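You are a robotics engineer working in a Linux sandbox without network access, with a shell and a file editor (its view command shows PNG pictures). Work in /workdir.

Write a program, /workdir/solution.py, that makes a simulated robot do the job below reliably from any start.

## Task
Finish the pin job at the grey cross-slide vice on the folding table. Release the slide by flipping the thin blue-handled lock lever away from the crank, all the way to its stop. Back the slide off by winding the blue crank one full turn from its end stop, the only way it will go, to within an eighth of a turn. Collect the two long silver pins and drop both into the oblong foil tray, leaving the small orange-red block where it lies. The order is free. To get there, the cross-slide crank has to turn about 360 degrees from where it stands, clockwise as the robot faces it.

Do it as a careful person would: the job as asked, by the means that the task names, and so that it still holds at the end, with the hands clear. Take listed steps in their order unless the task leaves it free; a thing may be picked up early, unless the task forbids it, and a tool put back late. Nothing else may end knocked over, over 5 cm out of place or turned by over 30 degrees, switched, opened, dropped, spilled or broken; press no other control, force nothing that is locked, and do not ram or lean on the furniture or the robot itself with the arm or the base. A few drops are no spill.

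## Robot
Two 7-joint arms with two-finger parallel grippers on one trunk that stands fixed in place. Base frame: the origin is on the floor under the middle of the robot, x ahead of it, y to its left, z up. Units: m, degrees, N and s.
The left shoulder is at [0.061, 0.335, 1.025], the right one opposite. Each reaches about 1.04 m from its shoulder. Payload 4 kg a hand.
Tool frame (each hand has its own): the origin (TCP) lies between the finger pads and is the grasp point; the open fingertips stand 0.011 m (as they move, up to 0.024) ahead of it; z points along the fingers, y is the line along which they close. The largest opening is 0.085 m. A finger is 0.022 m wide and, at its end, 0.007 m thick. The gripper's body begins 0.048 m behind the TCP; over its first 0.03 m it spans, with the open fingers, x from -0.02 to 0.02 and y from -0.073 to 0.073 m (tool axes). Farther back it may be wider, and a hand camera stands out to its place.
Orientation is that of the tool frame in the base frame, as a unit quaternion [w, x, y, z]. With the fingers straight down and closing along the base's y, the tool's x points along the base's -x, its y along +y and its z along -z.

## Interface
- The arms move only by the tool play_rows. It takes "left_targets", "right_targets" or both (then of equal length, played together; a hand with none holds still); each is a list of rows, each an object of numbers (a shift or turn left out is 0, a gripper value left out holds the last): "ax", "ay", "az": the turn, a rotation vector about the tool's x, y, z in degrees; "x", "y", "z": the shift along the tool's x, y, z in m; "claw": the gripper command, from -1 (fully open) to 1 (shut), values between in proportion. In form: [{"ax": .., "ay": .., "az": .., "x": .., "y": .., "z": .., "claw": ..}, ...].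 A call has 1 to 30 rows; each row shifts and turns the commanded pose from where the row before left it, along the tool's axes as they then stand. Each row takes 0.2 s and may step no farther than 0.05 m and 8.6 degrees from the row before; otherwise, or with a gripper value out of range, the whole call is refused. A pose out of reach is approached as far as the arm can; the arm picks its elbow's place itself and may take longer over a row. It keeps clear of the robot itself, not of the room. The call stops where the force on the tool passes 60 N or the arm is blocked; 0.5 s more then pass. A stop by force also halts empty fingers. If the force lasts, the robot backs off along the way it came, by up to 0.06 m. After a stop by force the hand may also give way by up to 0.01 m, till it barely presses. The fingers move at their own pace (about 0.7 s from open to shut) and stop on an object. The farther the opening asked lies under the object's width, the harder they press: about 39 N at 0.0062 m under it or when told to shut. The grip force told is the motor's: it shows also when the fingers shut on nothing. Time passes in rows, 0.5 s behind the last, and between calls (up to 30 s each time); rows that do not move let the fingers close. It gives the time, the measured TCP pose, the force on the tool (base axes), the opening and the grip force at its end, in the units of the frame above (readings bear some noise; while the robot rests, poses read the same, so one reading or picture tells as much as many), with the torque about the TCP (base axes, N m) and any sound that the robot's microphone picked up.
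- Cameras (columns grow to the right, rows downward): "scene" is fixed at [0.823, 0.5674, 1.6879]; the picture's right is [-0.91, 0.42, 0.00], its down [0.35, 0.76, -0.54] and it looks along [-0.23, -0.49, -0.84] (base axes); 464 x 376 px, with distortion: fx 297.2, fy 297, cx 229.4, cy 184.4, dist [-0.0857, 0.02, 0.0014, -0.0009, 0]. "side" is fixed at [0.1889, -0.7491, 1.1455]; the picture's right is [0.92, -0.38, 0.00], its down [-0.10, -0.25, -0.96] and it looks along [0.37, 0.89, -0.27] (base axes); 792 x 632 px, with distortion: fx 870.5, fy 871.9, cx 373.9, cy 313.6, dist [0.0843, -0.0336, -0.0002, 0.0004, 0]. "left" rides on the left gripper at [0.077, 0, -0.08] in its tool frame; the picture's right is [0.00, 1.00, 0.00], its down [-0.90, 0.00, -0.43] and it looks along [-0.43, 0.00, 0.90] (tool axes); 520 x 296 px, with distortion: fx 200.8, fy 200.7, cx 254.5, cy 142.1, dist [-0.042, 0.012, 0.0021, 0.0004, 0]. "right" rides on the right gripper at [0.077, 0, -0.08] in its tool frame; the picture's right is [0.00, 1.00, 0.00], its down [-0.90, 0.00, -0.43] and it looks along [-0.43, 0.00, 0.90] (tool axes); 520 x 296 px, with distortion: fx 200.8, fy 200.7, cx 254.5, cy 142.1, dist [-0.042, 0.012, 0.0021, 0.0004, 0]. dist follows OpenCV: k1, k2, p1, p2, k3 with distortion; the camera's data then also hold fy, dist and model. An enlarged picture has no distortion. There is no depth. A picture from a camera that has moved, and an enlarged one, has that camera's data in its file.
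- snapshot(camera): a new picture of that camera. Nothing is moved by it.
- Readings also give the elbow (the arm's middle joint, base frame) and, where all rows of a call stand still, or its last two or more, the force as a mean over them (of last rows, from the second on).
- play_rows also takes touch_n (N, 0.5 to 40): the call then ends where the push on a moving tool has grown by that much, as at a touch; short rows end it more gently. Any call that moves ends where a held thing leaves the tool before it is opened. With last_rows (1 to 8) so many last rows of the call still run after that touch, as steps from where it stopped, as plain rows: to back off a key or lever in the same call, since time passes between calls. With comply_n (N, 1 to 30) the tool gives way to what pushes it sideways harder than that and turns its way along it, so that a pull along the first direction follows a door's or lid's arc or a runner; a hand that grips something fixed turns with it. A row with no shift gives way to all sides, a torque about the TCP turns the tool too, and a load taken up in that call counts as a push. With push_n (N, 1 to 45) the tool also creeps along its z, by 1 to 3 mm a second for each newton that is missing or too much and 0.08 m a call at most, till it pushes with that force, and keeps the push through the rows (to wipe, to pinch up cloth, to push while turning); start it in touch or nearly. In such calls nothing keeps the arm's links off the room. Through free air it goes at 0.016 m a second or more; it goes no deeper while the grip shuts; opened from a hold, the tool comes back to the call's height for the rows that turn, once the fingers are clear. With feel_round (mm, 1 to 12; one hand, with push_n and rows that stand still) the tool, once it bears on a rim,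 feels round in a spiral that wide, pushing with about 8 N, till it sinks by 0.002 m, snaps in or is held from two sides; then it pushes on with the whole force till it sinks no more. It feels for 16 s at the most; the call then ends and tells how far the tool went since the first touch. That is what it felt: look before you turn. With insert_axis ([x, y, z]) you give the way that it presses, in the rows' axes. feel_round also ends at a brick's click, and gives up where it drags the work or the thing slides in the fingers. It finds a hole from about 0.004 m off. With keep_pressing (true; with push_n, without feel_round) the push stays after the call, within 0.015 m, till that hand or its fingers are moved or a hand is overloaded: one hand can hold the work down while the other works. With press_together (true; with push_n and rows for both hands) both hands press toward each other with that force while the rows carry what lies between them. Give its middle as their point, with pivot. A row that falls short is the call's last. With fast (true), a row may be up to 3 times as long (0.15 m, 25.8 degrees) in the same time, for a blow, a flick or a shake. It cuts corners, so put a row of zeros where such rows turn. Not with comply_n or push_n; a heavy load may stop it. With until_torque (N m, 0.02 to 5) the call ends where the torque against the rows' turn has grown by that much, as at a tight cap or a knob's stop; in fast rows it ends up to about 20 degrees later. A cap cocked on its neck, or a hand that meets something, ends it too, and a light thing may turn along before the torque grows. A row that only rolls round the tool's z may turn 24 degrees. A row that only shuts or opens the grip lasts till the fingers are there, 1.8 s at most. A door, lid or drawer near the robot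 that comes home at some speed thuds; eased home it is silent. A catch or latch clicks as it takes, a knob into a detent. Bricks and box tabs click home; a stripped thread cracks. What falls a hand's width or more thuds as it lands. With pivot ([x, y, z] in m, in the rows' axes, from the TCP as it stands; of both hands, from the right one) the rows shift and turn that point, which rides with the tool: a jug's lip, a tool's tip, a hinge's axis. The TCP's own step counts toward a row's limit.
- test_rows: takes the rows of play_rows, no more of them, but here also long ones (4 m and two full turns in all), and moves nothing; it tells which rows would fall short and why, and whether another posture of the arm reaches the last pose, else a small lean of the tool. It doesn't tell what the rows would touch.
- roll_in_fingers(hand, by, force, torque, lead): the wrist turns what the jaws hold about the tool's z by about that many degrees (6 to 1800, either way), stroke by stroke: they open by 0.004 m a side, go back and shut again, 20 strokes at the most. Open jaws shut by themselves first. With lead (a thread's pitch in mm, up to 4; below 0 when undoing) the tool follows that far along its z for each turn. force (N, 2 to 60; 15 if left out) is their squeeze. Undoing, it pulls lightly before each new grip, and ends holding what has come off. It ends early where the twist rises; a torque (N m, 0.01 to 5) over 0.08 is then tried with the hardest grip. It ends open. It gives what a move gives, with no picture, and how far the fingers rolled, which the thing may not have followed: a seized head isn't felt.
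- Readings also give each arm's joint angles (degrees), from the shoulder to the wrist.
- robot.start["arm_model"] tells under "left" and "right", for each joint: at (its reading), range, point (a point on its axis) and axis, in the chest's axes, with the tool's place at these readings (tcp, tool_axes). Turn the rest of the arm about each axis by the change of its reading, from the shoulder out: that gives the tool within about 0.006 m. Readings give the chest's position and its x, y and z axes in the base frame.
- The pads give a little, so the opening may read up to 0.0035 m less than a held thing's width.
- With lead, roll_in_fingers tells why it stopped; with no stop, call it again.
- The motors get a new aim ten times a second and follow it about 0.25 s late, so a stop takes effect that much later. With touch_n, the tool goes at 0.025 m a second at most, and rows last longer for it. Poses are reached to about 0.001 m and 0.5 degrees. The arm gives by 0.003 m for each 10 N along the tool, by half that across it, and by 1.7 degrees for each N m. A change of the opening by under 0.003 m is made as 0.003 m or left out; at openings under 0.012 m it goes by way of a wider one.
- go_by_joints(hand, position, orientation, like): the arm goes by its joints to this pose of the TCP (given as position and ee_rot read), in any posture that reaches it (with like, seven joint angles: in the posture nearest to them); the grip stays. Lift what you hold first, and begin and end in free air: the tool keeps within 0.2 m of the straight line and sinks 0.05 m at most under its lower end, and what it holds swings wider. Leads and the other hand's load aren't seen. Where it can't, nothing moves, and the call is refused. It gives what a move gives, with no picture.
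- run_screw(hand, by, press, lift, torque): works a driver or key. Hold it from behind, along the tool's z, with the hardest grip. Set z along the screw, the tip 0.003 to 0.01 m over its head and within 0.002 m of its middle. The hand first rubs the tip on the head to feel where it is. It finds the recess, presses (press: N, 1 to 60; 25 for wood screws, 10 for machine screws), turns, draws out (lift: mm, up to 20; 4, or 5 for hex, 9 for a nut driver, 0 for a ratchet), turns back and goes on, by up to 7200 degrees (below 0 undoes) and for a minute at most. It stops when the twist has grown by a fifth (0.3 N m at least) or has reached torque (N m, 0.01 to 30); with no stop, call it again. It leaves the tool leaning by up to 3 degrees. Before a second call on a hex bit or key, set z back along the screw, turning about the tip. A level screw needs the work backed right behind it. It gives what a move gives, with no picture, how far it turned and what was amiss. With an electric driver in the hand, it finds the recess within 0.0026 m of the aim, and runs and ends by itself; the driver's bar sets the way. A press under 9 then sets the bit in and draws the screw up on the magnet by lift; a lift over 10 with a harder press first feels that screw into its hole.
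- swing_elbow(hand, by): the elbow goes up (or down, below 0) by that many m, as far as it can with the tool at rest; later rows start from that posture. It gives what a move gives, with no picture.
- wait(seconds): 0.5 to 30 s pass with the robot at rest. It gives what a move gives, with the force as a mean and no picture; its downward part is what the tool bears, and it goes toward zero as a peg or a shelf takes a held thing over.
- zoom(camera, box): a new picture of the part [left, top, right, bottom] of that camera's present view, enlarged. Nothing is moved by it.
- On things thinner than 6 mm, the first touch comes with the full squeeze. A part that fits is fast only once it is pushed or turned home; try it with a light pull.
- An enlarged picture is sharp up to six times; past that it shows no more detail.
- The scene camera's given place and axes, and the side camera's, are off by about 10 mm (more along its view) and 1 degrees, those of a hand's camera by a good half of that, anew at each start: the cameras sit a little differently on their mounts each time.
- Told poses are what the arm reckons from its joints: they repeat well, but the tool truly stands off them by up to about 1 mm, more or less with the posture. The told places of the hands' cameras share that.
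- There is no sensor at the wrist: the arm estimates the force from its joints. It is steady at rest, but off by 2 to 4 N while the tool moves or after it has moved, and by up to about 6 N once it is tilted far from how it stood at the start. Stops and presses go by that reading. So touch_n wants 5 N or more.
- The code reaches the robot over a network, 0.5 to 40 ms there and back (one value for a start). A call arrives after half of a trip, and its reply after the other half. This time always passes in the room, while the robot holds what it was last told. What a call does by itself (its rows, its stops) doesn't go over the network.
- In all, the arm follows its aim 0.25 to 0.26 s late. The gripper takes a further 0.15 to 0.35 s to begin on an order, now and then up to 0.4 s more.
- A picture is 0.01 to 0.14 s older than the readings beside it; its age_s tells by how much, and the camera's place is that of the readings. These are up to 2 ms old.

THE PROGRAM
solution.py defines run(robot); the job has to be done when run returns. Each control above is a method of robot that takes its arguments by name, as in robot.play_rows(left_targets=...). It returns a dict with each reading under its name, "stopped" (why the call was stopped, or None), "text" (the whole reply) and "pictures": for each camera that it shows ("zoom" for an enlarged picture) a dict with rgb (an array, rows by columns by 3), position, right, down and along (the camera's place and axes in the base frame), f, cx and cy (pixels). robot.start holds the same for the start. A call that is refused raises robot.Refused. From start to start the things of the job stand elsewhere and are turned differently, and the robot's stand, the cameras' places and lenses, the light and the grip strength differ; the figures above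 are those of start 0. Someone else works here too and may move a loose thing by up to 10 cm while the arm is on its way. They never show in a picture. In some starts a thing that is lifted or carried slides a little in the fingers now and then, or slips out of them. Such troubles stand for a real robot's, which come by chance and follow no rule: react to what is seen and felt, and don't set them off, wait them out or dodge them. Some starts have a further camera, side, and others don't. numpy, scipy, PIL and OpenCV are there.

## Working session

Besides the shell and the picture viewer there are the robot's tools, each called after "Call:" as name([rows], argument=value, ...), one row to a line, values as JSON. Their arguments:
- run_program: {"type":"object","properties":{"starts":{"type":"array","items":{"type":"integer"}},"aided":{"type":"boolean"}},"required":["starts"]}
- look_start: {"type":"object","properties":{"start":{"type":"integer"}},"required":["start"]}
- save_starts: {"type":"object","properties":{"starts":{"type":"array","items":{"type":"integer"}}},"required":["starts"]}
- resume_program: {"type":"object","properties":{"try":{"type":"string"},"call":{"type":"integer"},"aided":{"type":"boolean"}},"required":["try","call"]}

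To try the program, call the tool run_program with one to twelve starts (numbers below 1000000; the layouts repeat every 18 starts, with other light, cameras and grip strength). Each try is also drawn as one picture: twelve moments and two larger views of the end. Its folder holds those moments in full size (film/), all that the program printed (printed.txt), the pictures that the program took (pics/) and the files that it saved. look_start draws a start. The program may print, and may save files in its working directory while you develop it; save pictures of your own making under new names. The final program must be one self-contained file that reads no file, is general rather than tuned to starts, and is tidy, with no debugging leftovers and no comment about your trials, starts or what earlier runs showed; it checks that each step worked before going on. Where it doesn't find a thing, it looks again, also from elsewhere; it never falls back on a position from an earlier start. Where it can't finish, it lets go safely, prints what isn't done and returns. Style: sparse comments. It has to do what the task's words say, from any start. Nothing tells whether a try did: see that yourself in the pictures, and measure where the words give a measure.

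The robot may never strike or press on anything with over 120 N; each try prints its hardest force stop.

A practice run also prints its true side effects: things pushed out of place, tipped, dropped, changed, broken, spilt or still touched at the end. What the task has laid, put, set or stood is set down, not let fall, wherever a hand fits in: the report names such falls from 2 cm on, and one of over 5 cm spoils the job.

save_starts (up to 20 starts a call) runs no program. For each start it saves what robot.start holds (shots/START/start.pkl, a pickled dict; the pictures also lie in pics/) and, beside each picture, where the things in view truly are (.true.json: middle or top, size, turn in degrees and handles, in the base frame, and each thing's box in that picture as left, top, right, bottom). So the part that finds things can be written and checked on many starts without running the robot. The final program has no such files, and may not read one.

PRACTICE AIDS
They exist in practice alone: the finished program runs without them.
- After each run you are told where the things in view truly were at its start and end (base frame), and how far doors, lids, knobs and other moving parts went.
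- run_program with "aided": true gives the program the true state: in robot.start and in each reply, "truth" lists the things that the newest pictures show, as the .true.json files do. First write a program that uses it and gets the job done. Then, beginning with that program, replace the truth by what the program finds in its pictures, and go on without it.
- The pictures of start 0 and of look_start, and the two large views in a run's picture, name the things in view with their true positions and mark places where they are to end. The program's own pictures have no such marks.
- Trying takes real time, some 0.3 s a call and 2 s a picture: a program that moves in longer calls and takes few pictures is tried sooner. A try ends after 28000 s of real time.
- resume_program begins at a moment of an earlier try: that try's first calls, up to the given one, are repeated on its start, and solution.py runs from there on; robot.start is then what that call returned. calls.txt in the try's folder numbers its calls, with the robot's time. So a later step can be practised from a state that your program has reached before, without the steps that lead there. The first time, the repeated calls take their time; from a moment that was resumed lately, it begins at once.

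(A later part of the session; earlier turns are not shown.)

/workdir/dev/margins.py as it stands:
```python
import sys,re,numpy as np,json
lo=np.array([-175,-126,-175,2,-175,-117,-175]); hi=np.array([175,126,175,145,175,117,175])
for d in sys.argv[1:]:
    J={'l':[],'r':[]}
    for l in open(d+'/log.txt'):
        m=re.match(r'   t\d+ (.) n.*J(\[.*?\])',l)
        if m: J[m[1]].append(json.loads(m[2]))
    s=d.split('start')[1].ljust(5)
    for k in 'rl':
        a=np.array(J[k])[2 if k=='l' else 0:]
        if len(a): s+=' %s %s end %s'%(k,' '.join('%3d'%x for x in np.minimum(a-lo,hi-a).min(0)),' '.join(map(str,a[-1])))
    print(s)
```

```bash
cd /workdir && ls && wc -l main.py && sed -n 1,420p main.py
```

```text
dev
m1.png
m2.png
m3.png
main.py
mont.py
pics
runs
shots
show.py
solution.py
start0
729 main.py
"""Releases the vice's slide, winds its crank one turn and puts the two pins into the foil tray."""

import itertools

import cv2
import numpy as np
from scipy.optimize import least_squares
from scipy.spatial import cKDTree
from scipy.spatial.transform import Rotation

X, Y, Z = np.eye(3)
COMPASS = np.array([[np.cos(a), np.sin(a)] for a in np.arange(16) * np.pi / 8])

# The robot; points and directions of the hand are in the tool frame.
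LEFT_SHOULDER, WRIST_REACH, WRIST_BEHIND = np.array([0.061, 0.335, 1.025]), 0.715, 0.3095
WORK_MIDDLE = np.array([0.6, -0.1, 0.85])
REST = {"left": ([0.42, 0.4, 1.1], 120, [-12, 7, -1, 88, 0, 84, 72]),
        "right": ([0.42, -0.4, 1.1], -45, [-64, 20, -74, 87, 19, 87, 125])}  # place, heading, joints
FULL_OPENING, FINGERTIP = 0.085, 0.022
FINGER_BACK = [(0.007, FINGERTIP), (0.012, -0.012), (0.028, -0.028), (0.04, -0.048)]
CAMERA, GAZE = np.array([0.077, 0, -0.08]), np.array([-0.2, 0, 0.98])
MOUNT_PLAY = np.array([0.004, 0.004, 0.007, 0.007, 0.007, 0.007])

# The vice, in its own frame; handles are (length, radius).
CRANK_HUB, CRANK_ARM, CRANK_HANDLE = np.array([-0.08, 0, 0]), 0.04, (0.057, 0.0116)
LEVER_PIVOT, LEVER_ARM, LEVER_HANDLE = np.array([0.10, 0.13, -0.017]), 0.139, (0.087, 0.0082)
LEVER_LOCKED, LEVER_OPEN, LEVER_TILT = 27.5, -22.5, 3.4
VICE_HALF_WIDTH, VICE_AXIS_HEIGHT = 0.18, 0.075

# The loose things; outlines are (half length, half width, corner radius).
PINS, PIN_LENGTH, PIN_HEIGHT, PIN_GRIP = 2, 0.092, 0.009, (0.010, 0.031)
TRAY_RIM, TRAY_FLOOR, TRAY_HEIGHT = (0.1205, 0.0855, 0.045), (0.099, 0.065, 0.035), 0.05
RELEASE_OPENING = 0.028


class Trouble(Exception):
    """A step did not work and can't be put right."""


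def turn(axis, degrees):
    return Rotation.from_rotvec(np.asarray(axis, float) * degrees, degrees=True).as_matrix()


def down(yaw, roll=0.0, pitch=0.0):
    """Tool axes with the fingers down and this heading, then tilted about the base's y and x."""
    return turn(X, roll) @ turn(Y, -pitch) @ turn(Z, yaw) @ turn(Y, 180)


def outside(local, outline):
    """Signed distance from a rounded rectangle."""
    over = np.abs(local[..., :2]) - outline[:2] + outline[2]
    return np.linalg.norm(np.maximum(over, 0), axis=-1) + np.minimum(over.max(-1), 0) - outline[2]


def grid(half, cell):
    steps = np.arange(-round(half / cell), round(half / cell) + 1) * cell
    x, y = np.meshgrid(steps, steps)
    return np.stack([x, y, 0 * x], -1)


def match(image, kernel):
    return cv2.filter2D(image.astype(np.float32), -1, kernel.astype(np.float32), borderType=cv2.BORDER_CONSTANT)


def rod(length, radius):
    return np.array([[end, *(radius * point)] for end in (-length / 2, length / 2) for point in COMPASS])


class Pose:
    """Place and heading of a thing that lies level, with a measure of how well it was seen."""

    def __init__(self, place, yaw, score=0.0):
        self.place, self.yaw, self.score = np.array(place, float), yaw, score
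        self.axes = turn(Z, yaw)

    def world(self, local):
        return self.place + np.asarray(local, float) @ self.axes.T

    def local(self, points):
        return (points - self.place) @ self.axes

    def distance(self, other):
        return np.linalg.norm((self.place - other.place)[:2])


class Vice(Pose):
    """The origin is where the crank's axis leaves the vice, and x runs along that axis."""

    lever, crank = LEVER_LOCKED, 0.0

    def lever_middle(self, angle):
        return self.world(LEVER_PIVOT - LEVER_ARM * turn(Z, angle) @ X)

    def crank_middle(self, angle):
        return self.world(CRANK_HUB - CRANK_ARM * turn(X, angle) @ Y)

    def lever_outline(self, angle):
        return self.lever_middle(angle) + rod(*LEVER_HANDLE) @ (turn(Z, self.yaw + angle) @ turn(Y, LEVER_TILT)).T

    def crank_outline(self, angle):
        return self.crank_middle(angle) + rod(*CRANK_HANDLE) @ self.axes.T

    def between_handles(self):
        return (self.crank_middle(self.crank) + self.lever_middle(self.lever)) / 2


class View:
    """A picture with its camera; mount is a shift and a turn that correct the camera's told place."""

    def __init__(self, picture, mount=(0.0,) * 6):
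        self.picture, self.rgb = picture, picture["rgb"]
        axes = np.array([picture["right"], picture["down"], picture["along"]], float)
        self.place = np.array(picture["position"], float) + mount[:3] @ axes
        self.axes = Rotation.from_rotvec(mount[3:]).as_matrix() @ axes
        self.focus = np.array([picture["f"], picture.get("fy", picture["f"])], float)
        self.centre = np.array([picture["cx"], picture["cy"]], float)
        self.dist = np.array(picture.get("dist", np.zeros(5)), float)

    def flat(self, points):
        local = (points - self.place) @ self.axes.T
        return local[..., :2] / np.maximum(local[..., 2:], 1e-3)

    def pixels(self, points):
        x, y = np.moveaxis(np.clip(self.flat(points), -2, 2), -1, 0)
        k1, k2, p1, p2, k3 = self.dist
        r = x * x + y * y
        gain = 1 + r * (k1 + r * (k2 + r * k3))
        bent = [x * gain + 2 * p1 * x * y + p2 * (r + 2 * x * x), y * gain + p1 * (r + 2 * y * y) + 2 * p2 * x * y]
        return np.stack(bent, -1) * self.focus + self.centre

    def unbend(self, pixels):
        bent = ((np.asarray(pixels, float) - self.centre) / self.focus).reshape(-1, 1, 2)
        return cv2.undistortPoints(bent, np.eye(3), self.dist).reshape(-1, 2)

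    def raised(self, points, height):
        """Where the lines of sight to these points pass that height."""
        return points + (self.place - points) * (height - points[..., 2:]) / (self.place[2] - points[..., 2:])


class Plan:
    """A picture laid flat on the level plane through middle, with its shades and their slope."""

    def __init__(self, view, middle, half, cell):
        self.middle, self.cell = middle, cell
        self.points = grid(half, cell) + middle
        u, v = np.moveaxis(view.pixels(self.points).astype(np.float32), -1, 0)
        rgb = cv2.GaussianBlur(view.rgb.astype(np.float32), (0, 0), 0.6)
        self.seen = (u > 2) & (v > 2) & (u < rgb.shape[1] - 3) & (v < rgb.shape[0] - 3)
        self.rgb = cv2.remap(rgb, u, v, cv2.INTER_LINEAR, borderMode=cv2.BORDER_REPLICATE)
        self.shade = np.log(self.rgb.mean(2) + 15)
        dy, dx = np.gradient(cv2.GaussianBlur(self.shade, (0, 0), 0.001 / cell), cell)
        self.slope = self.seen * (dx + 1j * dy)

    def within(self, reach):
        return np.abs(self.points - self.middle).max(-1) <= reach

    def morph(self, image, operation, radius):
        size = 2 * round(radius / self.cell) + 1
        disc = cv2.getStructuringElement(cv2.MORPH_ELLIPSE, (size, size))
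        return cv2.morphologyEx(image.astype(np.float32), operation, disc)

    def peak(self, score, yaw):
        at = np.unravel_index(np.argmax(score), score.shape)
        return Pose(self.points[at], yaw, float(score[at]))


def best(poses):
    return max(poses, key=lambda pose: pose.score, default=None)


def blue_blobs(view):
    """For each of the bluest patches, how far it extends in every direction of COMPASS."""
    rgb = cv2.GaussianBlur(view.rgb.astype(np.float32), (0, 0), 0.7)
    rgb /= np.median((rgb + 5) / (rgb.mean(2, keepdims=True) + 5), axis=(0, 1))
    blue = (rgb[..., 2] - rgb[..., 0]) / (rgb.mean(2) + 25)
    count, labels, stats, _ = cv2.connectedComponentsWithStats((blue > 0.2).astype(np.uint8))
    levels = {n: np.percentile(blue[labels == n], 75) for n in range(1, count) if stats[n, cv2.CC_STAT_AREA] >= 25}
    blobs = []
    for n in sorted(levels, key=levels.get, reverse=True)[:6]:
        hull = cv2.convexHull(cv2.findNonZero(((labels == n) & (blue > levels[n] / 2)).astype(np.uint8)))
        blobs.append((view.unbend(hull[:, 0]) @ COMPASS.T).max(0))
    return np.reshape(blobs, (-1, len(COMPASS)))


def misfit(view, blobs, outline):
    """Gaps in pixels between an outline and the blob that suits it best."""
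    gaps = ((view.flat(outline) @ COMPASS.T).max(0) - blobs) * view.focus[0]
    return min(gaps, key=lambda gap: np.abs(gap).sum(), default=np.full(len(COMPASS), 50.0))


def fit_vice(sights, vice, slack):
    """Moves the vice (by about slack) and the camera's mount till the handles fit; None if they don't."""

    def unpack(values):
        return Vice(vice.place + values[:3] * slack, vice.yaw + values[3] * slack * 100), values[4:] * MOUNT_PLAY

    def gaps(values):
        moved, mount = unpack(values)
        outlines = moved.crank_outline(vice.crank), moved.lever_outline(vice.lever)
        views = [(View(view.picture, mount), blobs) for view, blobs in sights]
        return np.concatenate([misfit(*sight, outline) for sight in views for outline in outlines] + [values])

    fit = least_squares(gaps, np.zeros(10), loss="soft_l1", max_nfev=30)
    moved, mount = unpack(fit.x)
    moved.score = -np.abs(fit.fun[:-10]).mean()
    return (moved, mount) if moved.score > -1.3 else None


def spot_vice(view):
    """The vice from a single view, by trying each pair of blue blobs as crank and lever."""
    unplaced, found = Vice(np.zeros(3), 0), []
    crank, lever = unplaced.crank_middle(0), unplaced.lever_middle(LEVER_LOCKED)
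    for pair in itertools.permutations(blue_blobs(view), 2):
        rays = np.column_stack([pair @ COMPASS * 2 / len(COMPASS), np.ones(2)]) @ view.axes
        depth = np.linalg.lstsq(rays.T * [-1, 1], lever - crank, rcond=None)[0].mean()
        guess = Vice(view.place + depth * rays[0] - crank, 0)
        fit = 0.1 < depth < 2.5 and fit_vice([(view, np.array(pair))], guess, 0.2)
        if fit and abs(fit[0].yaw) < 45 and np.linalg.norm(fit[0].place - WORK_MIDDLE) < 0.5:
            found.append(fit[0])
    return best(found)


def find_tray(view, near, reach, yaws):
    """The best match of the tray's rim within reach of near, which lies at table height."""

    def search(middle, reach, cell, yaws):
        plan, found = Plan(view, middle, reach + 0.15, cell), []
        grain = plan.slope ** 2 / (np.abs(plan.slope) ** 2 + 20 ** 2)
        for yaw in yaws:
            gap = outside(grid(0.15, cell) @ turn(Z, yaw), TRAY_RIM)
            dy, dx = np.gradient(gap, cell)
            band = np.exp(-(gap / 0.006) ** 4)
            across = (dx + 1j * dy) ** 2 * band / band.sum()
            score = match(grain.real, across.real) + match(grain.imag, across.imag)
            found.append(plan.peak(score * plan.within(reach), yaw))
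        return best(found)

    rough = search(near + Z * TRAY_HEIGHT, reach, 0.003, yaws)
    fine = search(rough.place, 0.006, 0.0015, rough.yaw + np.arange(-4, 5))
    return Pose(fine.place - Z * TRAY_HEIGHT, fine.yaw, fine.score)


def find_load(view, tray):
    """Spots of the tray's floor, in the tray's frame and 2 mm apart, on which something lies."""
    plan = Plan(view, tray.place + Z * PIN_HEIGHT, 0.12, 0.002)
    local = tray.local(plan.points)
    floor = plan.seen & (outside(local, TRAY_FLOOR) < -0.008)
    marked = (plan.morph(plan.shade, cv2.MORPH_DILATE, 0.02) - plan.shade > 0.5) | (np.abs(plan.slope) > 50)
    solid = plan.morph(plan.morph(floor & marked, cv2.MORPH_CLOSE, 0.004), cv2.MORPH_OPEN, 0.004)
    return local[solid > 0]


def find_pins(view, near, reach, clearance):
    """Grey, sharp-edged bars as large as a pin with plain table round them, clear of the known things."""
    plan = Plan(view, near + Z * PIN_HEIGHT, reach + 0.07, 0.0015)
    gap = clearance(plan.points)
    counts = plan.seen & (gap > 0.01)
    if not counts.any():
        return []
    tint = np.log(plan.rgb + 15) - np.median(np.log(plan.rgb[counts] + 15), axis=0)
    dim = -tint.mean(-1)
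    foreign = plan.morph(counts & ((dim > 0.8) | (np.ptp(tint, axis=-1) > 0.5)), cv2.MORPH_OPEN, 0.01)
    grey = counts * (1 - plan.morph(foreign, cv2.MORPH_DILATE, 0.012))
    sharp = counts * plan.morph(np.clip(np.abs(plan.slope) / 25 - 0.6, 0, 1), cv2.MORPH_CLOSE, 0.006)
    dark = np.clip(plan.morph(np.where(gap > 0.02, -dim, -2), cv2.MORPH_BLACKHAT, 0.018) / 0.2 - 0.6, 0, 1)
    dark *= gap > 0.025
    busy = np.where(plan.seen, np.maximum(sharp, np.clip(dim / 0.3 - 1, 0, 1)), 0.5)
    busy[gap < 0.035] = 0.25

    def scores_along(yaw):
        along, across, _ = np.moveaxis(grid(0.07, plan.cell) @ turn(Z, yaw), -1, 0)
        rise = (plan.slope * np.exp(-1j * np.radians(yaw))).imag
        sides = [plan.morph(grey * np.clip(sign * rise / 25 - 0.5, 0, 1), cv2.MORPH_DILATE, 0.012) for sign in (1, -1)]
        ridge = grey * np.maximum(dark, np.minimum(sharp, np.minimum(*sides)))
        thirds = [(np.abs(along - at) < 0.014) & (np.abs(across) < 0.008) for at in (-0.028, 0, 0.028)]
        hidden = 0.6 * (gap <= 0.01)
        fills = [match(ridge + extra, part / part.sum()) for part, extra in zip(thirds, (hidden, 0, hidden))]
        flanks = (np.abs(along) < 0.04) & (np.abs(np.abs(across) - 0.024) < 0.005)
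        ends = (np.abs(np.abs(along) - 0.062) < 0.006) & (np.abs(across) < 0.01)
        return np.min(fills, 0) - sum(match(busy, part / part.sum()) for part in (flanks, ends)) / 2

    def centred(pin):
        local = pin.local(plan.points)
        weight = grey * sharp * (outside(local, (0.053, 0.015, 0.005)) < 0)
        spots = local @ [1, 1j, 0]
        middle = np.average(spots, weights=weight)
        skew = np.angle(np.average((spots - middle) ** 2, weights=weight), deg=True) / 2
        ends = np.percentile(spots.real[weight > weight.max() / 2], [2, 98])
        return Pose(pin.world([ends.mean(), middle.imag, 0]), pin.yaw + skew, pin.score)

    yaws, pins = np.arange(0, 180, 7.5), []
    scores = np.array([scores_along(yaw) for yaw in yaws]) * plan.within(reach)
    while len(pins) < 5 and scores.max() > 0.45:
        pin = best(map(plan.peak, scores, yaws))
        scores[:, outside(pin.local(plan.points), (0.07, 0.018, 0.01)) < 0] = 0
        pins.append(centred(centred(centred(pin))))
    return pins


def finger_points(opening):
    """Points on the outside of the fingers, from the middle between their tips."""
    return np.array([[x, side * (opening / 2 + y), z - FINGERTIP]
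                     for x in (-0.012, 0.012) for side in (-1, 1) for y, z in FINGER_BACK])


def room_beside(tray, points):
    """How far points stay from the tray for a hand that comes down outside it."""
    local = tray.local(points)
    return np.maximum(outside(local, TRAY_RIM) - 0.005, local[..., 2] - TRAY_HEIGHT)


def room_within(tray, points):
    """How far points stay from the tray's sloping wall for a hand that comes down inside it."""
    local = tray.local(points)
    share = np.clip(local[..., 2] / TRAY_HEIGHT, 0, 1)
    wall = (1 - share) * outside(local, TRAY_FLOOR) + share * (outside(local, TRAY_RIM) + 0.005)
    return np.maximum(-wall, local[..., 2] - TRAY_HEIGHT)


def overreach(place, axes):
    return np.linalg.norm(place - WRIST_BEHIND * axes[:, 2] - LEFT_SHOULDER, axis=-1) - WRIST_REACH


def best_lean(spot, yaw, opening, room):
    """The least leaning tool axes with which the left fingertips reach spot and keep their room, and their cost."""
    options = []
    for sideways, lengthwise in itertools.product(range(-36, 37, 3), repeat=2):
        axes = turn(Z, yaw) @ down(0, sideways, lengthwise)
        if overreach(spot + Z * 0.07, axes) < 0:
            squeeze = max(0.008 - room(spot + finger_points(opening) @ axes.T).min(), 0)
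            options.append((squeeze + (sideways ** 2 + lengthwise ** 2) * 1e-5, axes))
    if not options:
        raise Trouble("the place is out of reach")
    return min(options, key=lambda option: option[0])


def plan_grasp(pin, tray):
    """Where on the table the fingertips go, the tool's heading and axes, and the opening."""
    yaw, options = (pin.yaw - 45) % 180 + 45, []
    for shift, opening in itertools.product((0, -0.012, 0.012, -0.024, 0.024), (0.045, 0.03)):
        spot = pin.world([shift, 0, -PIN_HEIGHT])
        cost, axes = best_lean(spot, yaw, opening, lambda points: room_beside(tray, points))
        options.append((cost + 0.2 * abs(shift) - 0.15 * opening, spot, yaw, axes, opening))
    return min(options, key=lambda option: option[0])[1:]


def plan_release(tray, load, held_yaw, overhang, leave_room):
    """A free spot and heading in the tray for a pin whose middle is overhang along the tool's x."""
    spots = grid(0.075, 0.0075).reshape(-1, 3)
    spots = spots[outside(spots, TRAY_FLOOR) < -0.015]
    yaws = np.arange(max(45, held_yaw - 130), min(240, held_yaw + 130), 10)
    pin = np.outer(np.linspace(-0.5, 0.5, 7) * PIN_LENGTH + overhang, X)
    tips = [[x, y, 0] for x in (-0.008, 0.008) for y in (-0.011, 0.011)]
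    points = np.vstack([spots[:, None] + np.vstack([pin, tips]) @ down(yaw - tray.yaw).T for yaw in yaws])
    taken = cKDTree(np.vstack([load * [1, 1, 0], X]))
    room = np.minimum(-outside(points, TRAY_FLOOR), taken.query(points)[0]).min(1) - 0.01
    stretch = np.maximum(overreach(tray.world(spots) + Z * 0.07, down(0)), 0)
    tilt = np.outer(0.04 + 0.06 * np.abs(np.cos(np.radians(yaws))), stretch).ravel()
    score = np.minimum(room, 0.01) + 0.1 * room - tilt
    good = np.argsort(-score)[:600]

    def with_next(n):
        apart = cKDTree(points[n]).query(points[good])[0].min(1) - 0.022
        return score[n] + np.minimum(apart, score[good]).max()

    yaw, spot = divmod(max(good, key=with_next) if leave_room else good[0], len(spots))
    return Pose(tray.world(spots[spot]), yaws[yaw])


class Hand:
    def __init__(self, robot, side):
        self.robot, self.side = robot, side
        self.reply, self.mount = robot.start, np.zeros(6)

    @property
    def place(self):
        return np.array(self.reply[f"{self.side}_position"], float)

    @property
    def axes(self):
        return Rotation.from_quat(np.roll(self.reply[f"{self.side}_ee_rot"], -1)).as_matrix()

    def holds_pin(self):
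        width, force = (self.reply[f"{self.side}_gripper_{name}"] for name in ("width", "force"))
        return force > 5 and PIN_GRIP[0] < width < PIN_GRIP[1]

    def play(self, rows, **options):
        self.reply = self.robot.play_rows(**{f"{self.side}_targets": rows}, **options)
        return not self.reply["stopped"]

    def grip(self, opening):
        self.play([{"claw": 1 - 2 * opening / FULL_OPENING}])

    def follow(self, path, step=0.04, **options):
        """Goes through the poses of path; False if it was stopped."""
        place, axes, rows = self.place, self.axes, []
        for goal, goal_axes in path:
            twist = Rotation.from_matrix(axes.T @ goal_axes).as_rotvec(degrees=True)
            count = int(max(np.linalg.norm(goal - place) / step, np.linalg.norm(twist) / 8)) + 1
            for _ in range(count):
                values = [*((goal - place) / count @ axes), *(twist / count)]
                rows.append(dict(zip(("x", "y", "z", "ax", "ay", "az"), map(float, values))))
                axes = axes @ turn(twist, 1 / count)
            place = goal
        return all(self.play(rows[n:n + 30], **options) for n in range(0, len(rows), 30))

    def move(self, place, axes, **options):
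        return self.follow([(np.array(place, float), axes)], **options)

    def shift(self, by, **options):
        return self.move(self.place + by, self.axes, **options)

    def rest(self):
        """Goes up and aside, into a posture that is far from the joints' limits."""
        place, yaw, joints = REST[self.side]
        if self.place[2] < 1.0:
            self.shift(Z * (1.0 - self.place[2]))
        orientation = np.roll(Rotation.from_matrix(down(yaw)).as_quat(), 1).tolist()
        try:
            self.reply = self.robot.go_by_joints(hand=self.side, position=place, orientation=orientation, like=joints)
```

```bash
cd /workdir && sed -n 420,1100p main.py
```

```text
            self.reply = self.robot.go_by_joints(hand=self.side, position=place, orientation=orientation, like=joints)
        except self.robot.Refused:
            self.move(place, down(yaw))

    def travel(self, place, axes):
        """A move through free air, which has to arrive; the last try starts from rest."""
        for tries_left in (2, 1, 0):
            if not tries_left:
                self.rest()
            self.move(place, axes)
            if np.linalg.norm(self.place - place) < 0.01 and np.trace(self.axes.T @ axes) > 2.995:
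                return
        raise Trouble(f"the {self.side} hand didn't get where it was sent")

    def face(self, target, axes, distance):
        self.travel(target - axes @ (CAMERA + distance * GAZE), axes)

    def view(self):
        return View(self.robot.snapshot(camera=self.side)["pictures"][self.side], self.mount)

    def zoom(self, view, middle, half):
        """An enlarged view of the level square round middle."""
        corners = view.pixels(grid(half, half) + middle).reshape(-1, 2)
        size = np.array(view.rgb.shape[1::-1])
        low = np.clip(corners.min(0), 0, size - 60)
        box = [int(edge) for edge in (*low, *np.clip(corners.max(0), low + 60, size))]
        return View(self.robot.zoom(camera=self.side, box=box)["pictures"]["zoom"], self.mount)

    def sight(self):
        view = self.view()
        return view, blue_blobs(view)


class ViceWork:
    """Finds the vice, then works its lever and crank with the right hand."""

    def __init__(self, hand):
        self.hand, self.vice = hand, None

    def rough_places(self):
        pictures = self.hand.robot.start["pictures"]
        for camera in ("right", "left", "scene"):
            yield spot_vice(View(pictures[camera]))
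        for y, pitch in itertools.product((-0.3, -0.05), (0, 25)):
            self.hand.travel([0.45, y, 1.15], down(0, 0, pitch))
            yield spot_vice(self.hand.view())

    def sights(self, vice, target, angles):
        found = []
        for yaw, roll in angles:
            self.hand.face(target, vice.axes @ down(yaw, roll, 8), 0.25)
            found.append(self.hand.sight())
        return found

    def locate(self):
        for rough in filter(None, self.rough_places()):
            fit = fit_vice(self.sights(rough, rough.between_handles(), [(-100, 15), (-50, 0), (0, -18)]), rough, 0.1)
            if fit:
                self.vice, self.hand.mount = fit
                return self.vice
        raise Trouble("the vice wasn't found")

    def measure(self, outline, angles):
        """The angle at which a handle stands, seen from two sides."""
        target = np.mean([outline(angle) for angle in angles], axis=(0, 1))
        for views in ([(-10, 25), (-10, -10)], [(-60, -15), (-60, 15)]):
            sights = self.sights(self.vice, target, views)
            errors = [np.mean([np.abs(misfit(*sight, outline(angle))) for sight in sights]) for angle in angles]
            if min(errors) < 3:
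                return angles[np.argmin(errors)]
        raise Trouble("the handle can't be seen")

    def straddle(self, place, axes, opening):
        """Brings the open fingers down round a handle."""
        self.hand.travel(place - 0.07 * axes[:, 2], axes)
        self.hand.grip(opening)
        return self.hand.move(place, axes, step=0.02, touch_n=10)

    def withdraw(self):
        self.hand.shift(-0.07 * self.hand.axes[:, 2])
        self.hand.grip(FULL_OPENING)

    def release_lever(self):
        hand, vice = self.hand, self.vice

        def at(angle):
            return vice.lever_middle(angle) + Z * 0.002, down(vice.yaw + min(angle, 20))

        for _ in range(3):
            at_stop = False
            if self.straddle(*at(vice.lever), 0.042):
                swing = np.arange(vice.lever - 4, LEVER_OPEN, -4)
                creep = np.arange(LEVER_OPEN + 1, LEVER_OPEN - 16, -0.6)
                at_stop = not (hand.follow(map(at, swing), touch_n=15) and hand.follow(map(at, creep), touch_n=7))
                hand.shift(-0.008 * hand.axes[:, 1])
            self.withdraw()
            vice.lever = self.measure(vice.lever_outline, np.arange(LEVER_OPEN - 10, LEVER_LOCKED + 5, 0.5))
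            if at_stop and vice.lever < LEVER_OPEN + 3:
                return
        raise Trouble("the lever isn't at its stop")

    def wind_crank(self):
        for _ in range(6):
            self.half_turn(0 if self.vice.crank < 160 else 180)
            self.vice.crank = self.measure(self.vice.crank_outline, self.vice.crank + np.arange(-90, 270))
            if abs(self.vice.crank - 360) < 15:
                return
        raise Trouble(f"the crank stands at {self.vice.crank:.0f} of 360 degrees")

    def half_turn(self, base):
        """Pushes the handle round with one jaw; the hand rolls so that this jaw stays behind it."""
        hand, vice = self.hand, self.vice

        def at(angle, lead):
            axes = vice.axes @ down(0, np.clip(angle - base - 90, -45, 45))
            return vice.crank_middle(angle) - 0.004 * vice.axes[:, 0] + lead * axes[:, 1], axes

        lead = 0.007 if base == 0 else -0.007
        if self.straddle(at(vice.crank, 0)[0], vice.axes @ down(0), 0.042):
            hand.move(*at(vice.crank, 0))
            if hand.follow([at(angle, lead) for angle in np.linspace(vice.crank, base + 180, 37)], touch_n=25):
                hand.move(*at(base + 180, 0))
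            hand.move(hand.place, vice.axes @ down(0))
        self.withdraw()


class PinWork:
    """Carries the pins into the tray with the left hand, looking afresh after every try."""

    def __init__(self, hand, vice):
        self.hand, self.vice = hand, vice
        self.middle = vice.world([0.17, VICE_HALF_WIDTH + 0.23, -VICE_AXIS_HEIGHT])
        self.tray, self.load, self.delivered, self.misses = None, None, 0, []

    def calibrate(self):
        """Corrects this hand's camera by the vice's handles, whose places are known."""
        for yaw, roll in ((180, -20), (150, -30), (200, -10)):
            self.hand.face(self.vice.between_handles(), down(yaw, roll, 15), 0.3)
            fit = fit_vice([self.hand.sight()], self.vice, 0.0005)
            if fit:
                self.hand.mount = fit[1]
                return

    def overlook(self, target, distance=0.42):
        for pitch in range(14, 50, 3):
            axes = down(180, 0, pitch)
            if overreach(target - axes @ (CAMERA + distance * GAZE), axes) < 0:
                break
        self.hand.face(target, axes, distance)
        return self.hand.view()

    def lookouts(self):
        return [self.middle + [x, y, 0] for x, y in ((0, 0), (0.15, 0), (-0.1, 0), (0, 0.2), (0.1, -0.12))]

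    def survey_tray(self):
        """Finds the tray and what lies in it, and counts a pin if that has grown."""
        yaws = np.arange(-90, 90, 6) + (self.tray.yaw if self.tray else 0)
        for target in ([self.tray.place] if self.tray else []) + self.lookouts():
            view = self.overlook(target)
            tray = find_tray(view, target, 0.25, yaws)
            if tray.score > 0.3 and np.linalg.norm(tray.place - target) > 0.05:
                view = self.overlook(tray.place)
            if tray.score > 0.3:
                view = self.hand.zoom(view, tray.place, 0.17)
                tray = find_tray(view, tray.place, 0.05, yaws)
            if tray.score > 0.45:
                load = find_load(view, tray)
                self.delivered += self.load is not None and len(load) > len(self.load) + 150
                self.tray, self.load = tray, load
                return
        raise Trouble("the tray wasn't found")

    def pins_in(self, view, near, reach):
        def clearance(points):
            rim = outside(self.tray.local(view.raised(points, self.tray.place[2] + TRAY_HEIGHT)), TRAY_RIM)
            floor = outside(self.tray.local(points), TRAY_FLOOR)
            return np.min([rim, floor, self.vice.local(points)[..., 1] - VICE_HALF_WIDTH], 0)

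        return find_pins(self.hand.zoom(view, near, reach), near, reach, clearance)

    def misses_at(self, pin):
        return sum(pin.distance(miss) < 0.02 for miss in self.misses)

    def loose_pin(self):
        """A pin that lies outside the tray; the search is wider and keener while one is missing."""
        missing = self.delivered < PINS
        for target in self.lookouts() if missing else [self.middle]:
            pins = self.pins_in(self.overlook(target), target - Y * 0.05, 0.19)
            pin = best(Pose(pin.place, pin.yaw, pin.score - 0.15 * self.misses_at(pin)) for pin in pins)
            if pin and pin.score > (0.45 if missing else 0.7):
                return pin
        return None

    def close_look(self, pin):
        """The pin as seen from just above it, followed if it has moved."""
        for _ in range(3):
            spot, _, axes, _ = plan_grasp(pin, self.tray)
            self.hand.travel(spot - (0.15 + 0.04 * self.misses_at(pin)) * axes[:, 2], axes)
            pins = [seen for seen in self.pins_in(self.hand.view(), spot, 0.12) if seen.score > 0.55]
            if not pins:
                break
            expected, pin = pin, min(pins, key=pin.distance)
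            if pin.distance(expected) < 0.02:
                return pin
        raise Trouble("no pin lies there")

    def lower(self, spot, axes, clear):
        """Lowers the fingertips till they touch; returns how far over spot that was."""
        place = spot - FINGERTIP * axes[:, 2]
        if self.hand.move(place + Z * clear, axes, touch_n=8):
            self.hand.move(place - Z * 0.012, axes, step=0.002, touch_n=6)
        height = self.hand.place[2] - place[2]
        self.hand.shift(Z * 0.002)
        return height

    def rise(self):
        self.hand.shift(Z * 0.09 - 0.025 * self.hand.axes[:, 2], step=0.03)

    def pick(self, pin):
        """Returns the tool's heading and where along its x the pin's middle is."""
        hand = self.hand
        spot, yaw, axes, opening = plan_grasp(pin, self.tray)
        hand.travel(spot + Z * 0.06 - FINGERTIP * axes[:, 2], axes)
        hand.grip(opening)
        if self.lower(spot, axes, 0.014) < 0.007 + opening / 2 * abs(axes[2, 1]):
            hand.grip(0)
        if not hand.holds_pin():
            hand.grip(opening)
            self.rise()
            raise Trouble("the fingers missed the pin")
        self.rise()
        return yaw, (pin.place - spot) @ down(yaw)[:, 0]

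    def tray_stayed(self):
        """Looks past the held pin, and takes the tray's new place if it isn't where it was."""
        view, tray = self.hand.view(), self.tray
        here = find_tray(view, tray.place, 0.004, [tray.yaw])
        there = find_tray(view, tray.place, 0.13, tray.yaw + np.arange(-42, 43, 6))
        if there.score > max(here.score + 0.05, 0.22):
            self.tray = there
        return self.tray is tray

    def put(self, yaw, overhang):
        """Sets the pin down in the tray, unless it slips out on the way."""
        hand = self.hand
        for _ in range(4):
            if not hand.holds_pin():
                return
            goal = plan_release(self.tray, self.load, yaw, overhang, self.delivered < PINS - 1)
            _, axes = best_lean(goal.place, goal.yaw, RELEASE_OPENING, lambda points: room_within(self.tray, points))
            hand.travel(goal.place + Z * 0.1 - 0.055 * axes[:, 2], axes)
            yaw = goal.yaw
            if hand.holds_pin() and self.tray_stayed():
                hand.travel(goal.place + Z * 0.075 - FINGERTIP * axes[:, 2], axes)
                if self.lower(goal.place + Z * 0.004, axes, 0.02) < 0.035:
                    hand.grip(RELEASE_OPENING)
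                self.rise()
        if hand.holds_pin():
            raise Trouble("the pin can't be lowered into the tray")

    def put_back(self, pin):
        spot, _, axes, _ = plan_grasp(pin, self.tray)
        self.hand.move(spot + Z * 0.12, axes)
        self.lower(spot, axes, 0.014)
        self.hand.grip(RELEASE_OPENING)
        self.rise()

    def collect(self):
        self.calibrate()
        self.survey_tray()
        for _ in range(10):
            pin = self.loose_pin()
            if pin is None:
                break
            try:
                pin = self.close_look(pin)
                self.put(*self.pick(pin))
            except Trouble:
                self.misses.append(pin)
                if self.hand.holds_pin():
                    self.put_back(pin)
            self.hand.grip(FULL_OPENING)
            self.survey_tray()
        if self.delivered < PINS:
            raise Trouble(f"{self.delivered} of {PINS} pins are seen in the tray")


def attempt(robot, name, step):
    try:
        step()
        return True
    except (Trouble, robot.Refused) as trouble:
        print(f"Not done: {name} ({trouble}).")
        return False


def run(robot):
    left, right = Hand(robot, "left"), Hand(robot, "right")
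    work = ViceWork(right)
    left.rest()
    right.rest()
    if not attempt(robot, "lever, crank and pins", work.locate):
        right.rest()
        return
    wound = attempt(robot, "lever and crank", work.release_lever) and attempt(robot, "crank", work.wind_crank)
    right.rest()
    collected = attempt(robot, "pins", PinWork(left, work.vice).collect)
    left.rest()
    if wound and collected:
        print(f"Done: lever at its stop, crank turned by {work.vice.crank:.0f} degrees, both pins in the tray.")
```

```bash
cd /workdir && ls runs | tail -20 && python dev/margins.py runs/010_* ; cat dev/debug.py; cat dev/brief.sh; cat dev/vterms.py; cat dev/cases.py; cat dev/t_score.py
```

```text
008_start19
008_start20
008_start21
008_start23
008_start24
008_start25
008_start26
009_start27
009_start28
009_start29
009_start30
009_start32
009_start33
009_start34
009_start35
009_start37
009_start46
010_start27
010_start37
010_start39
27    r 108  47  86  31 117  23  15 end -64 20 -73 87 19 87 126 l 159  52 150  21 151  29  97 end -15 8 -5 88 1 84 70
37    r 111  46  92  39 117  17  20 end -63 19 -72 87 18 87 126 l 161  53 154  10 156  19 104 end -14 7 -3 89 0 84 71
39    r 110  42  88  42 112  24  11 end -64 20 -74 87 19 87 126 l 154  52 154  24 153  33 104 end -15 7 -4 89 0 84 71


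# ---- development wrapper
import time as _t, pickle as _p, traceback as _tb
_LOG, _PICS = [], []
def _f(v):
    if isinstance(v, Pose): return 'P(%.3f,%.3f,%.3f|%.0f|%.2f)' % (*v.place, v.yaw, v.score)
    if isinstance(v, np.ndarray): return str(np.round(v, 3).tolist()) if v.size <= 6 else 'z' + str(np.round(v[:, 2], 2).tolist()) if v.shape == (3, 3) else 'n%d' % len(v)
    if isinstance(v, (list, tuple)): return '(' + ' '.join(map(_f, v)) + ')'
    if isinstance(v, float): return '%.4g' % v
    return str(v)
def _wrap(owner, name):
    g = globals(); fn = g[name] if owner is None else getattr(owner, name)
    def w(*a, **k):
        t = _t.process_time()
        try: r = fn(*a, **k)
        except Exception as e: _LOG.append('%s RAISED %r' % (name, e)); raise
        extra = ' w=%s' % a[0].hand.reply['left_gripper_width'] if owner is PinWork else ''
        if name == 'survey_tray': extra += ' %s load %d delivered %d' % (_f(a[0].tray), len(a[0].load), a[0].delivered)
        _LOG.append('%s -> %s%s [%.1fs]' % (name, _f(r), extra, _t.process_time() - t)); return r
    if owner is None: g[name] = w
    else: setattr(owner, name, w)
for _n in ('spot_vice', 'find_tray', 'find_pins', 'plan_grasp', 'plan_release'): _wrap(None, _n)
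for _n in ('locate', 'measure', 'straddle'): _wrap(ViceWork, _n)
for _n in ('calibrate', 'survey_tray', 'loose_pin', 'close_look', 'lower', 'pick', 'tray_stayed', 'put', 'put_back'): _wrap(PinWork, _n)
_play = Hand.play
def _pl(self, rows, **k):
    r = _play(self, rows, **k); s = self.side; l = self.reply
    _LOG.append('   t%.0f %s n%d %s F%s w%s J%s %s %s' % (l['clock'], s[0], len(rows), l[s + '_position'], np.round(l[s + '_force']).astype(int).tolist(), l[s + '_gripper_width'], np.round(l[s + '_joint angles']).astype(int).tolist(), (l['stopped'] or '').replace('the force on the tool changed by as much as was asked', 'TOUCH|').split('|')[0][:160], l.get('sound') or ''))
    return r
Hand.play = _pl
_rest = Hand.rest
def _r(self):
    _rest(self); s = self.side; l = self.reply
    _LOG.append('   t%.0f %s n0 %s REST J%s %s' % (l['clock'], s[0], l[s + '_position'], np.round(l[s + '_joint angles']).astype(int).tolist(), l['stopped'] or ''))
Hand.rest = _r
for _n in ('view', 'zoom'):
    def _mk(fn):
        def w(self, *a):
            v = fn(self, *a); _PICS.append((v.picture, self.mount)); _LOG.append('   pic %d mount %s' % (len(_PICS) - 1, np.round(self.mount * 1000).astype(int).tolist())); return v
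        return w
    setattr(Hand, _n, _mk(getattr(Hand, _n)))
_run = run
def run(robot):
    try: _run(robot)
    finally:
        open('log.txt', 'w').write('\n'.join(_LOG) + '\n'); _p.dump(_PICS, open('pics.pkl', 'wb'))
#!/bin/bash
# compact view of the pin phase
for d in "$@"; do echo "== $d"; python - "$d" <<'P'
import sys,re
L=open(sys.argv[1]+'/log.txt').read().split('\n'); out=[]; pic=0
for l in L:
    m=re.match(r'   pic (\d+)',l)
    if m: pic=m[1]
    if l.startswith('   t'):
        m=re.search(r'\] (\S.*)$',l.split(' J')[1])
        if m and 'TOUCH' not in m[1]: out.append('{'+m[1].strip()[:120]+'}')
        elif m and m[1].split('TOUCH')[1].strip(): out.append('{'+m[1].split('TOUCH')[1].strip()[:80]+'}')
        continue
    l=re.sub(r' \[[\d.]+s\]','',l); l=re.sub(r'P\(([-\d.]+),([-\d.]+),[\d.]+\|',lambda m:'(%d,%d|'%(float(m[1])*1000,float(m[2])*1000),l)
    if l.startswith('measure'): out.append(l.replace('measure -> ','m'))
    elif l.startswith('survey'): out.append('\n S'+l.split(' ',4)[4].replace('delivered ','d').replace('load ','L'))
    elif l.startswith('find_pins'): out.append('#%s'%pic+l[13:])
    elif l.startswith('lower'): out.append('low%.0f'%(1000*float(l.split()[2]))+l.split()[3])
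    elif l.startswith('pick ->'): out.append('pick '+l.split()[-1])
    elif l.startswith('tray_stayed -> False'): out.append('TRAYMOVED#%s'%pic)
    elif 'RAISED' in l or l.startswith('put_back') or 'straddle -> False' in l: out.append(l)
print(' '.join(out))
P
done
import sys
src=open('main.py').read().replace("        return np.min(fills, 0) -","        if yaw==DBG['yaw']: DBG.update(plan=plan,ridge=ridge,grey=grey,sharp=sharp,busy=busy,sides=sides,dim=dim)\n        return np.min(fills, 0) -")
DBG={}
exec(src+open('dev/cases.py').read())
want={tuple(a.split(':')[:2]):a.split(':')[2:] for a in sys.argv[1:]}; IM=[]
for s,n,v,tray,vice,close,l in cases('runs/00[789]*'):
    if (s,str(n)) in want:
        x,y,yaw=map(float,want[s,str(n)]); DBG['yaw']=yaw; detect(v,tray,vice,close); pl=DBG['plan']
        i,j=np.unravel_index(np.linalg.norm(pl.points[...,:2]-[x,y],axis=-1).argmin(),pl.shade.shape)
        maps=[pl.rgb[...,::-1]/255]+[np.dstack([np.clip(m,0,1)]*3) for m in (DBG['dim'],DBG['grey'],DBG['sharp'],*DBG['sides'],DBG['ridge'],DBG['busy'])]
        IM.append(np.hstack([cv2.resize(np.pad(m,((60,60),(60,60),(0,0)))[i+10:i+110,j+10:j+110].astype(np.float32),None,fx=1.6,fy=1.6) for m in maps]))
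cv2.imwrite('m1.png',(np.vstack(IM)*255).astype(np.uint8))
import pickle,re,glob
def cases(pattern):
    """(name, pic no, view, tray, vice, is_close, next pick pose)"""
    for d in sorted(glob.glob(pattern)):
        P=pickle.load(open(d+'/pics.pkl','rb')); n=0; close=False
        def pose(l): return [float(x) for x in re.search(r'P\((.*?),(.*?),(.*?)\|(.*?)\|',l).groups()]
        for l in open(d+'/log.txt'):
            m=re.match(r'   pic (\d+)',l)
            if m: n=int(m[1])
            if l.startswith('locate ->'): t=pose(l); vice=Vice(t[:3],t[3])
            if l.startswith('survey_tray ->'): t=pose(l); tray=Pose(t[:3],t[3]); close=None
            if l.startswith('plan_grasp ->'): close=np.array(eval(re.search(r'\[.*?\]',l)[0]))
            if l.startswith('find_pins ->'): yield d.split('start')[1],n,View(*P[n]),tray,vice,close,l
class FakeHand:
    def zoom(self,view,*a): return view
def detect(view,tray,vice,close):
    w=PinWork(FakeHand(),vice); w.tray=tray
    return w.pins_in(view,w.middle-Y*0.05,0.19) if close is None else w.pins_in(view,close,0.12)
import sys
src=open('main.py').read().replace('scores.max() > 0.45','scores.max() > 0.25')
exec(src+open('dev/cases.py').read())
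T={0:[],1:[]};F={0:[],1:[]}
for s,n,v,tray,vice,close,l in cases(sys.argv[1]):
    old=[[float(x) for x in m] for m in re.findall(r'P\((.*?),(.*?),.*?\|.*?\|(.*?)\)',l)]
    if s=='37' and n==14: old.append([0.8,0.146,0])
    pins=detect(v,tray,vice,close); k=int(close is not None)
    for o in old:
        m=[p for p in pins if np.hypot(p.place[0]-o[0],p.place[1]-o[1])<0.025]
        if k==0 or np.hypot(o[0]-close[0],o[1]-close[1])<0.05: T[k].append((round(m[0].score,2) if m else 0,f'{s}:{n}'))
    for p in pins:
        if all(np.hypot(p.place[0]-o[0],p.place[1]-o[1])>0.025 for o in old): F[k].append((round(p.score,2),f'{s}:{n}',*p.place[:2].round(2).tolist()))
for k in (0,1): print('close' if k else 'survey',len(T[k]),'lowest true',sorted(T[k])[:8],'\n   highest false',sorted(F[k])[::-1][:8])
```

```bash
cd /workdir && time python dev/t_score.py 'runs/0[01][0789]_*' 2>&1 | tail -5; dev/brief.sh runs/010_start39
```

```text
survey 79 lowest true [(0.58, '27:21'), (0.58, '27:28'), (0.59, '27:14'), (0.6, '37:14'), (0.64, '37:14'), (0.64, '37:23'), (0.72, '28:21'), (0.72, '30:21')] 
   highest false [(0.72, '26:14', 0.79, 0.23), (0.68, '29:28', 0.79, 0.17), (0.67, '29:14', 0.77, 0.18), (0.67, '26:21', 0.76, 0.24), (0.66, '23:20', 0.65, 0.2), (0.65, '20:28', 0.72, 0.22), (0.64, '29:14', 0.84, 0.17), (0.64, '26:34', 0.75, 0.25)]
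close 51 lowest true [(0.74, '32:23'), (0.78, '19:29'), (0.78, '37:18'), (0.79, '28:23'), (0.8, '37:16'), (0.81, '13:23'), (0.81, '19:16'), (0.81, '37:23')] 
   highest false [(0.56, '37:18', 0.52, 0.04), (0.54, '46:23', 0.49, 0.03), (0.53, '35:23', 0.5, 0.03), (0.52, '4:16', 0.84, 0.19), (0.52, '30:16', 0.5, 0.02), (0.52, '20:23', 0.5, 0.02), (0.5, '34:23', 0.49, 0.02), (0.5, '23:22', 0.49, 0.02)]
== runs/010_start39
m-22.5 m183 m354 
 S(866,216|-1|0.67) L537 d0 #14((641,48|89|0.97) (798,45|92|0.92)) #16((642,47|90|0.95)) low0w=0.0452 {stopped in row 4 (left hand): the held thing left the tool; the commanded pose is now the measured one} pick w=0.0 
 S(864,215|-1|0.68) L550 d0 #20((625,43|76|0.93) (798,45|91|0.92)) #22((626,44|76|0.99) (509,-8|112|0.46)) low0w=0.0452 pick w=0.0157 low9w=0.0157 
 S(864,216|-1|0.67) L1260 d1 #27((797,44|91|0.93)) #29((800,41|91|0.84)) low8w=0.0452 pick w=0.0157 low13w=0.0157 
 S(864,216|-1|0.66) L1787 d2 #34()
real	1m31.452s
user	1m30.570s
sys	0m0.980s
```

```bash
cd /workdir && python dev/vterms.py 26:14:0.79:0.23:0 29:28:0.79:0.17:0 29:14:0.77:0.18:0 23:20:0.65:0.2:0 20:28:0.72:0.22:0 && echo ok
```

```text
ok
```

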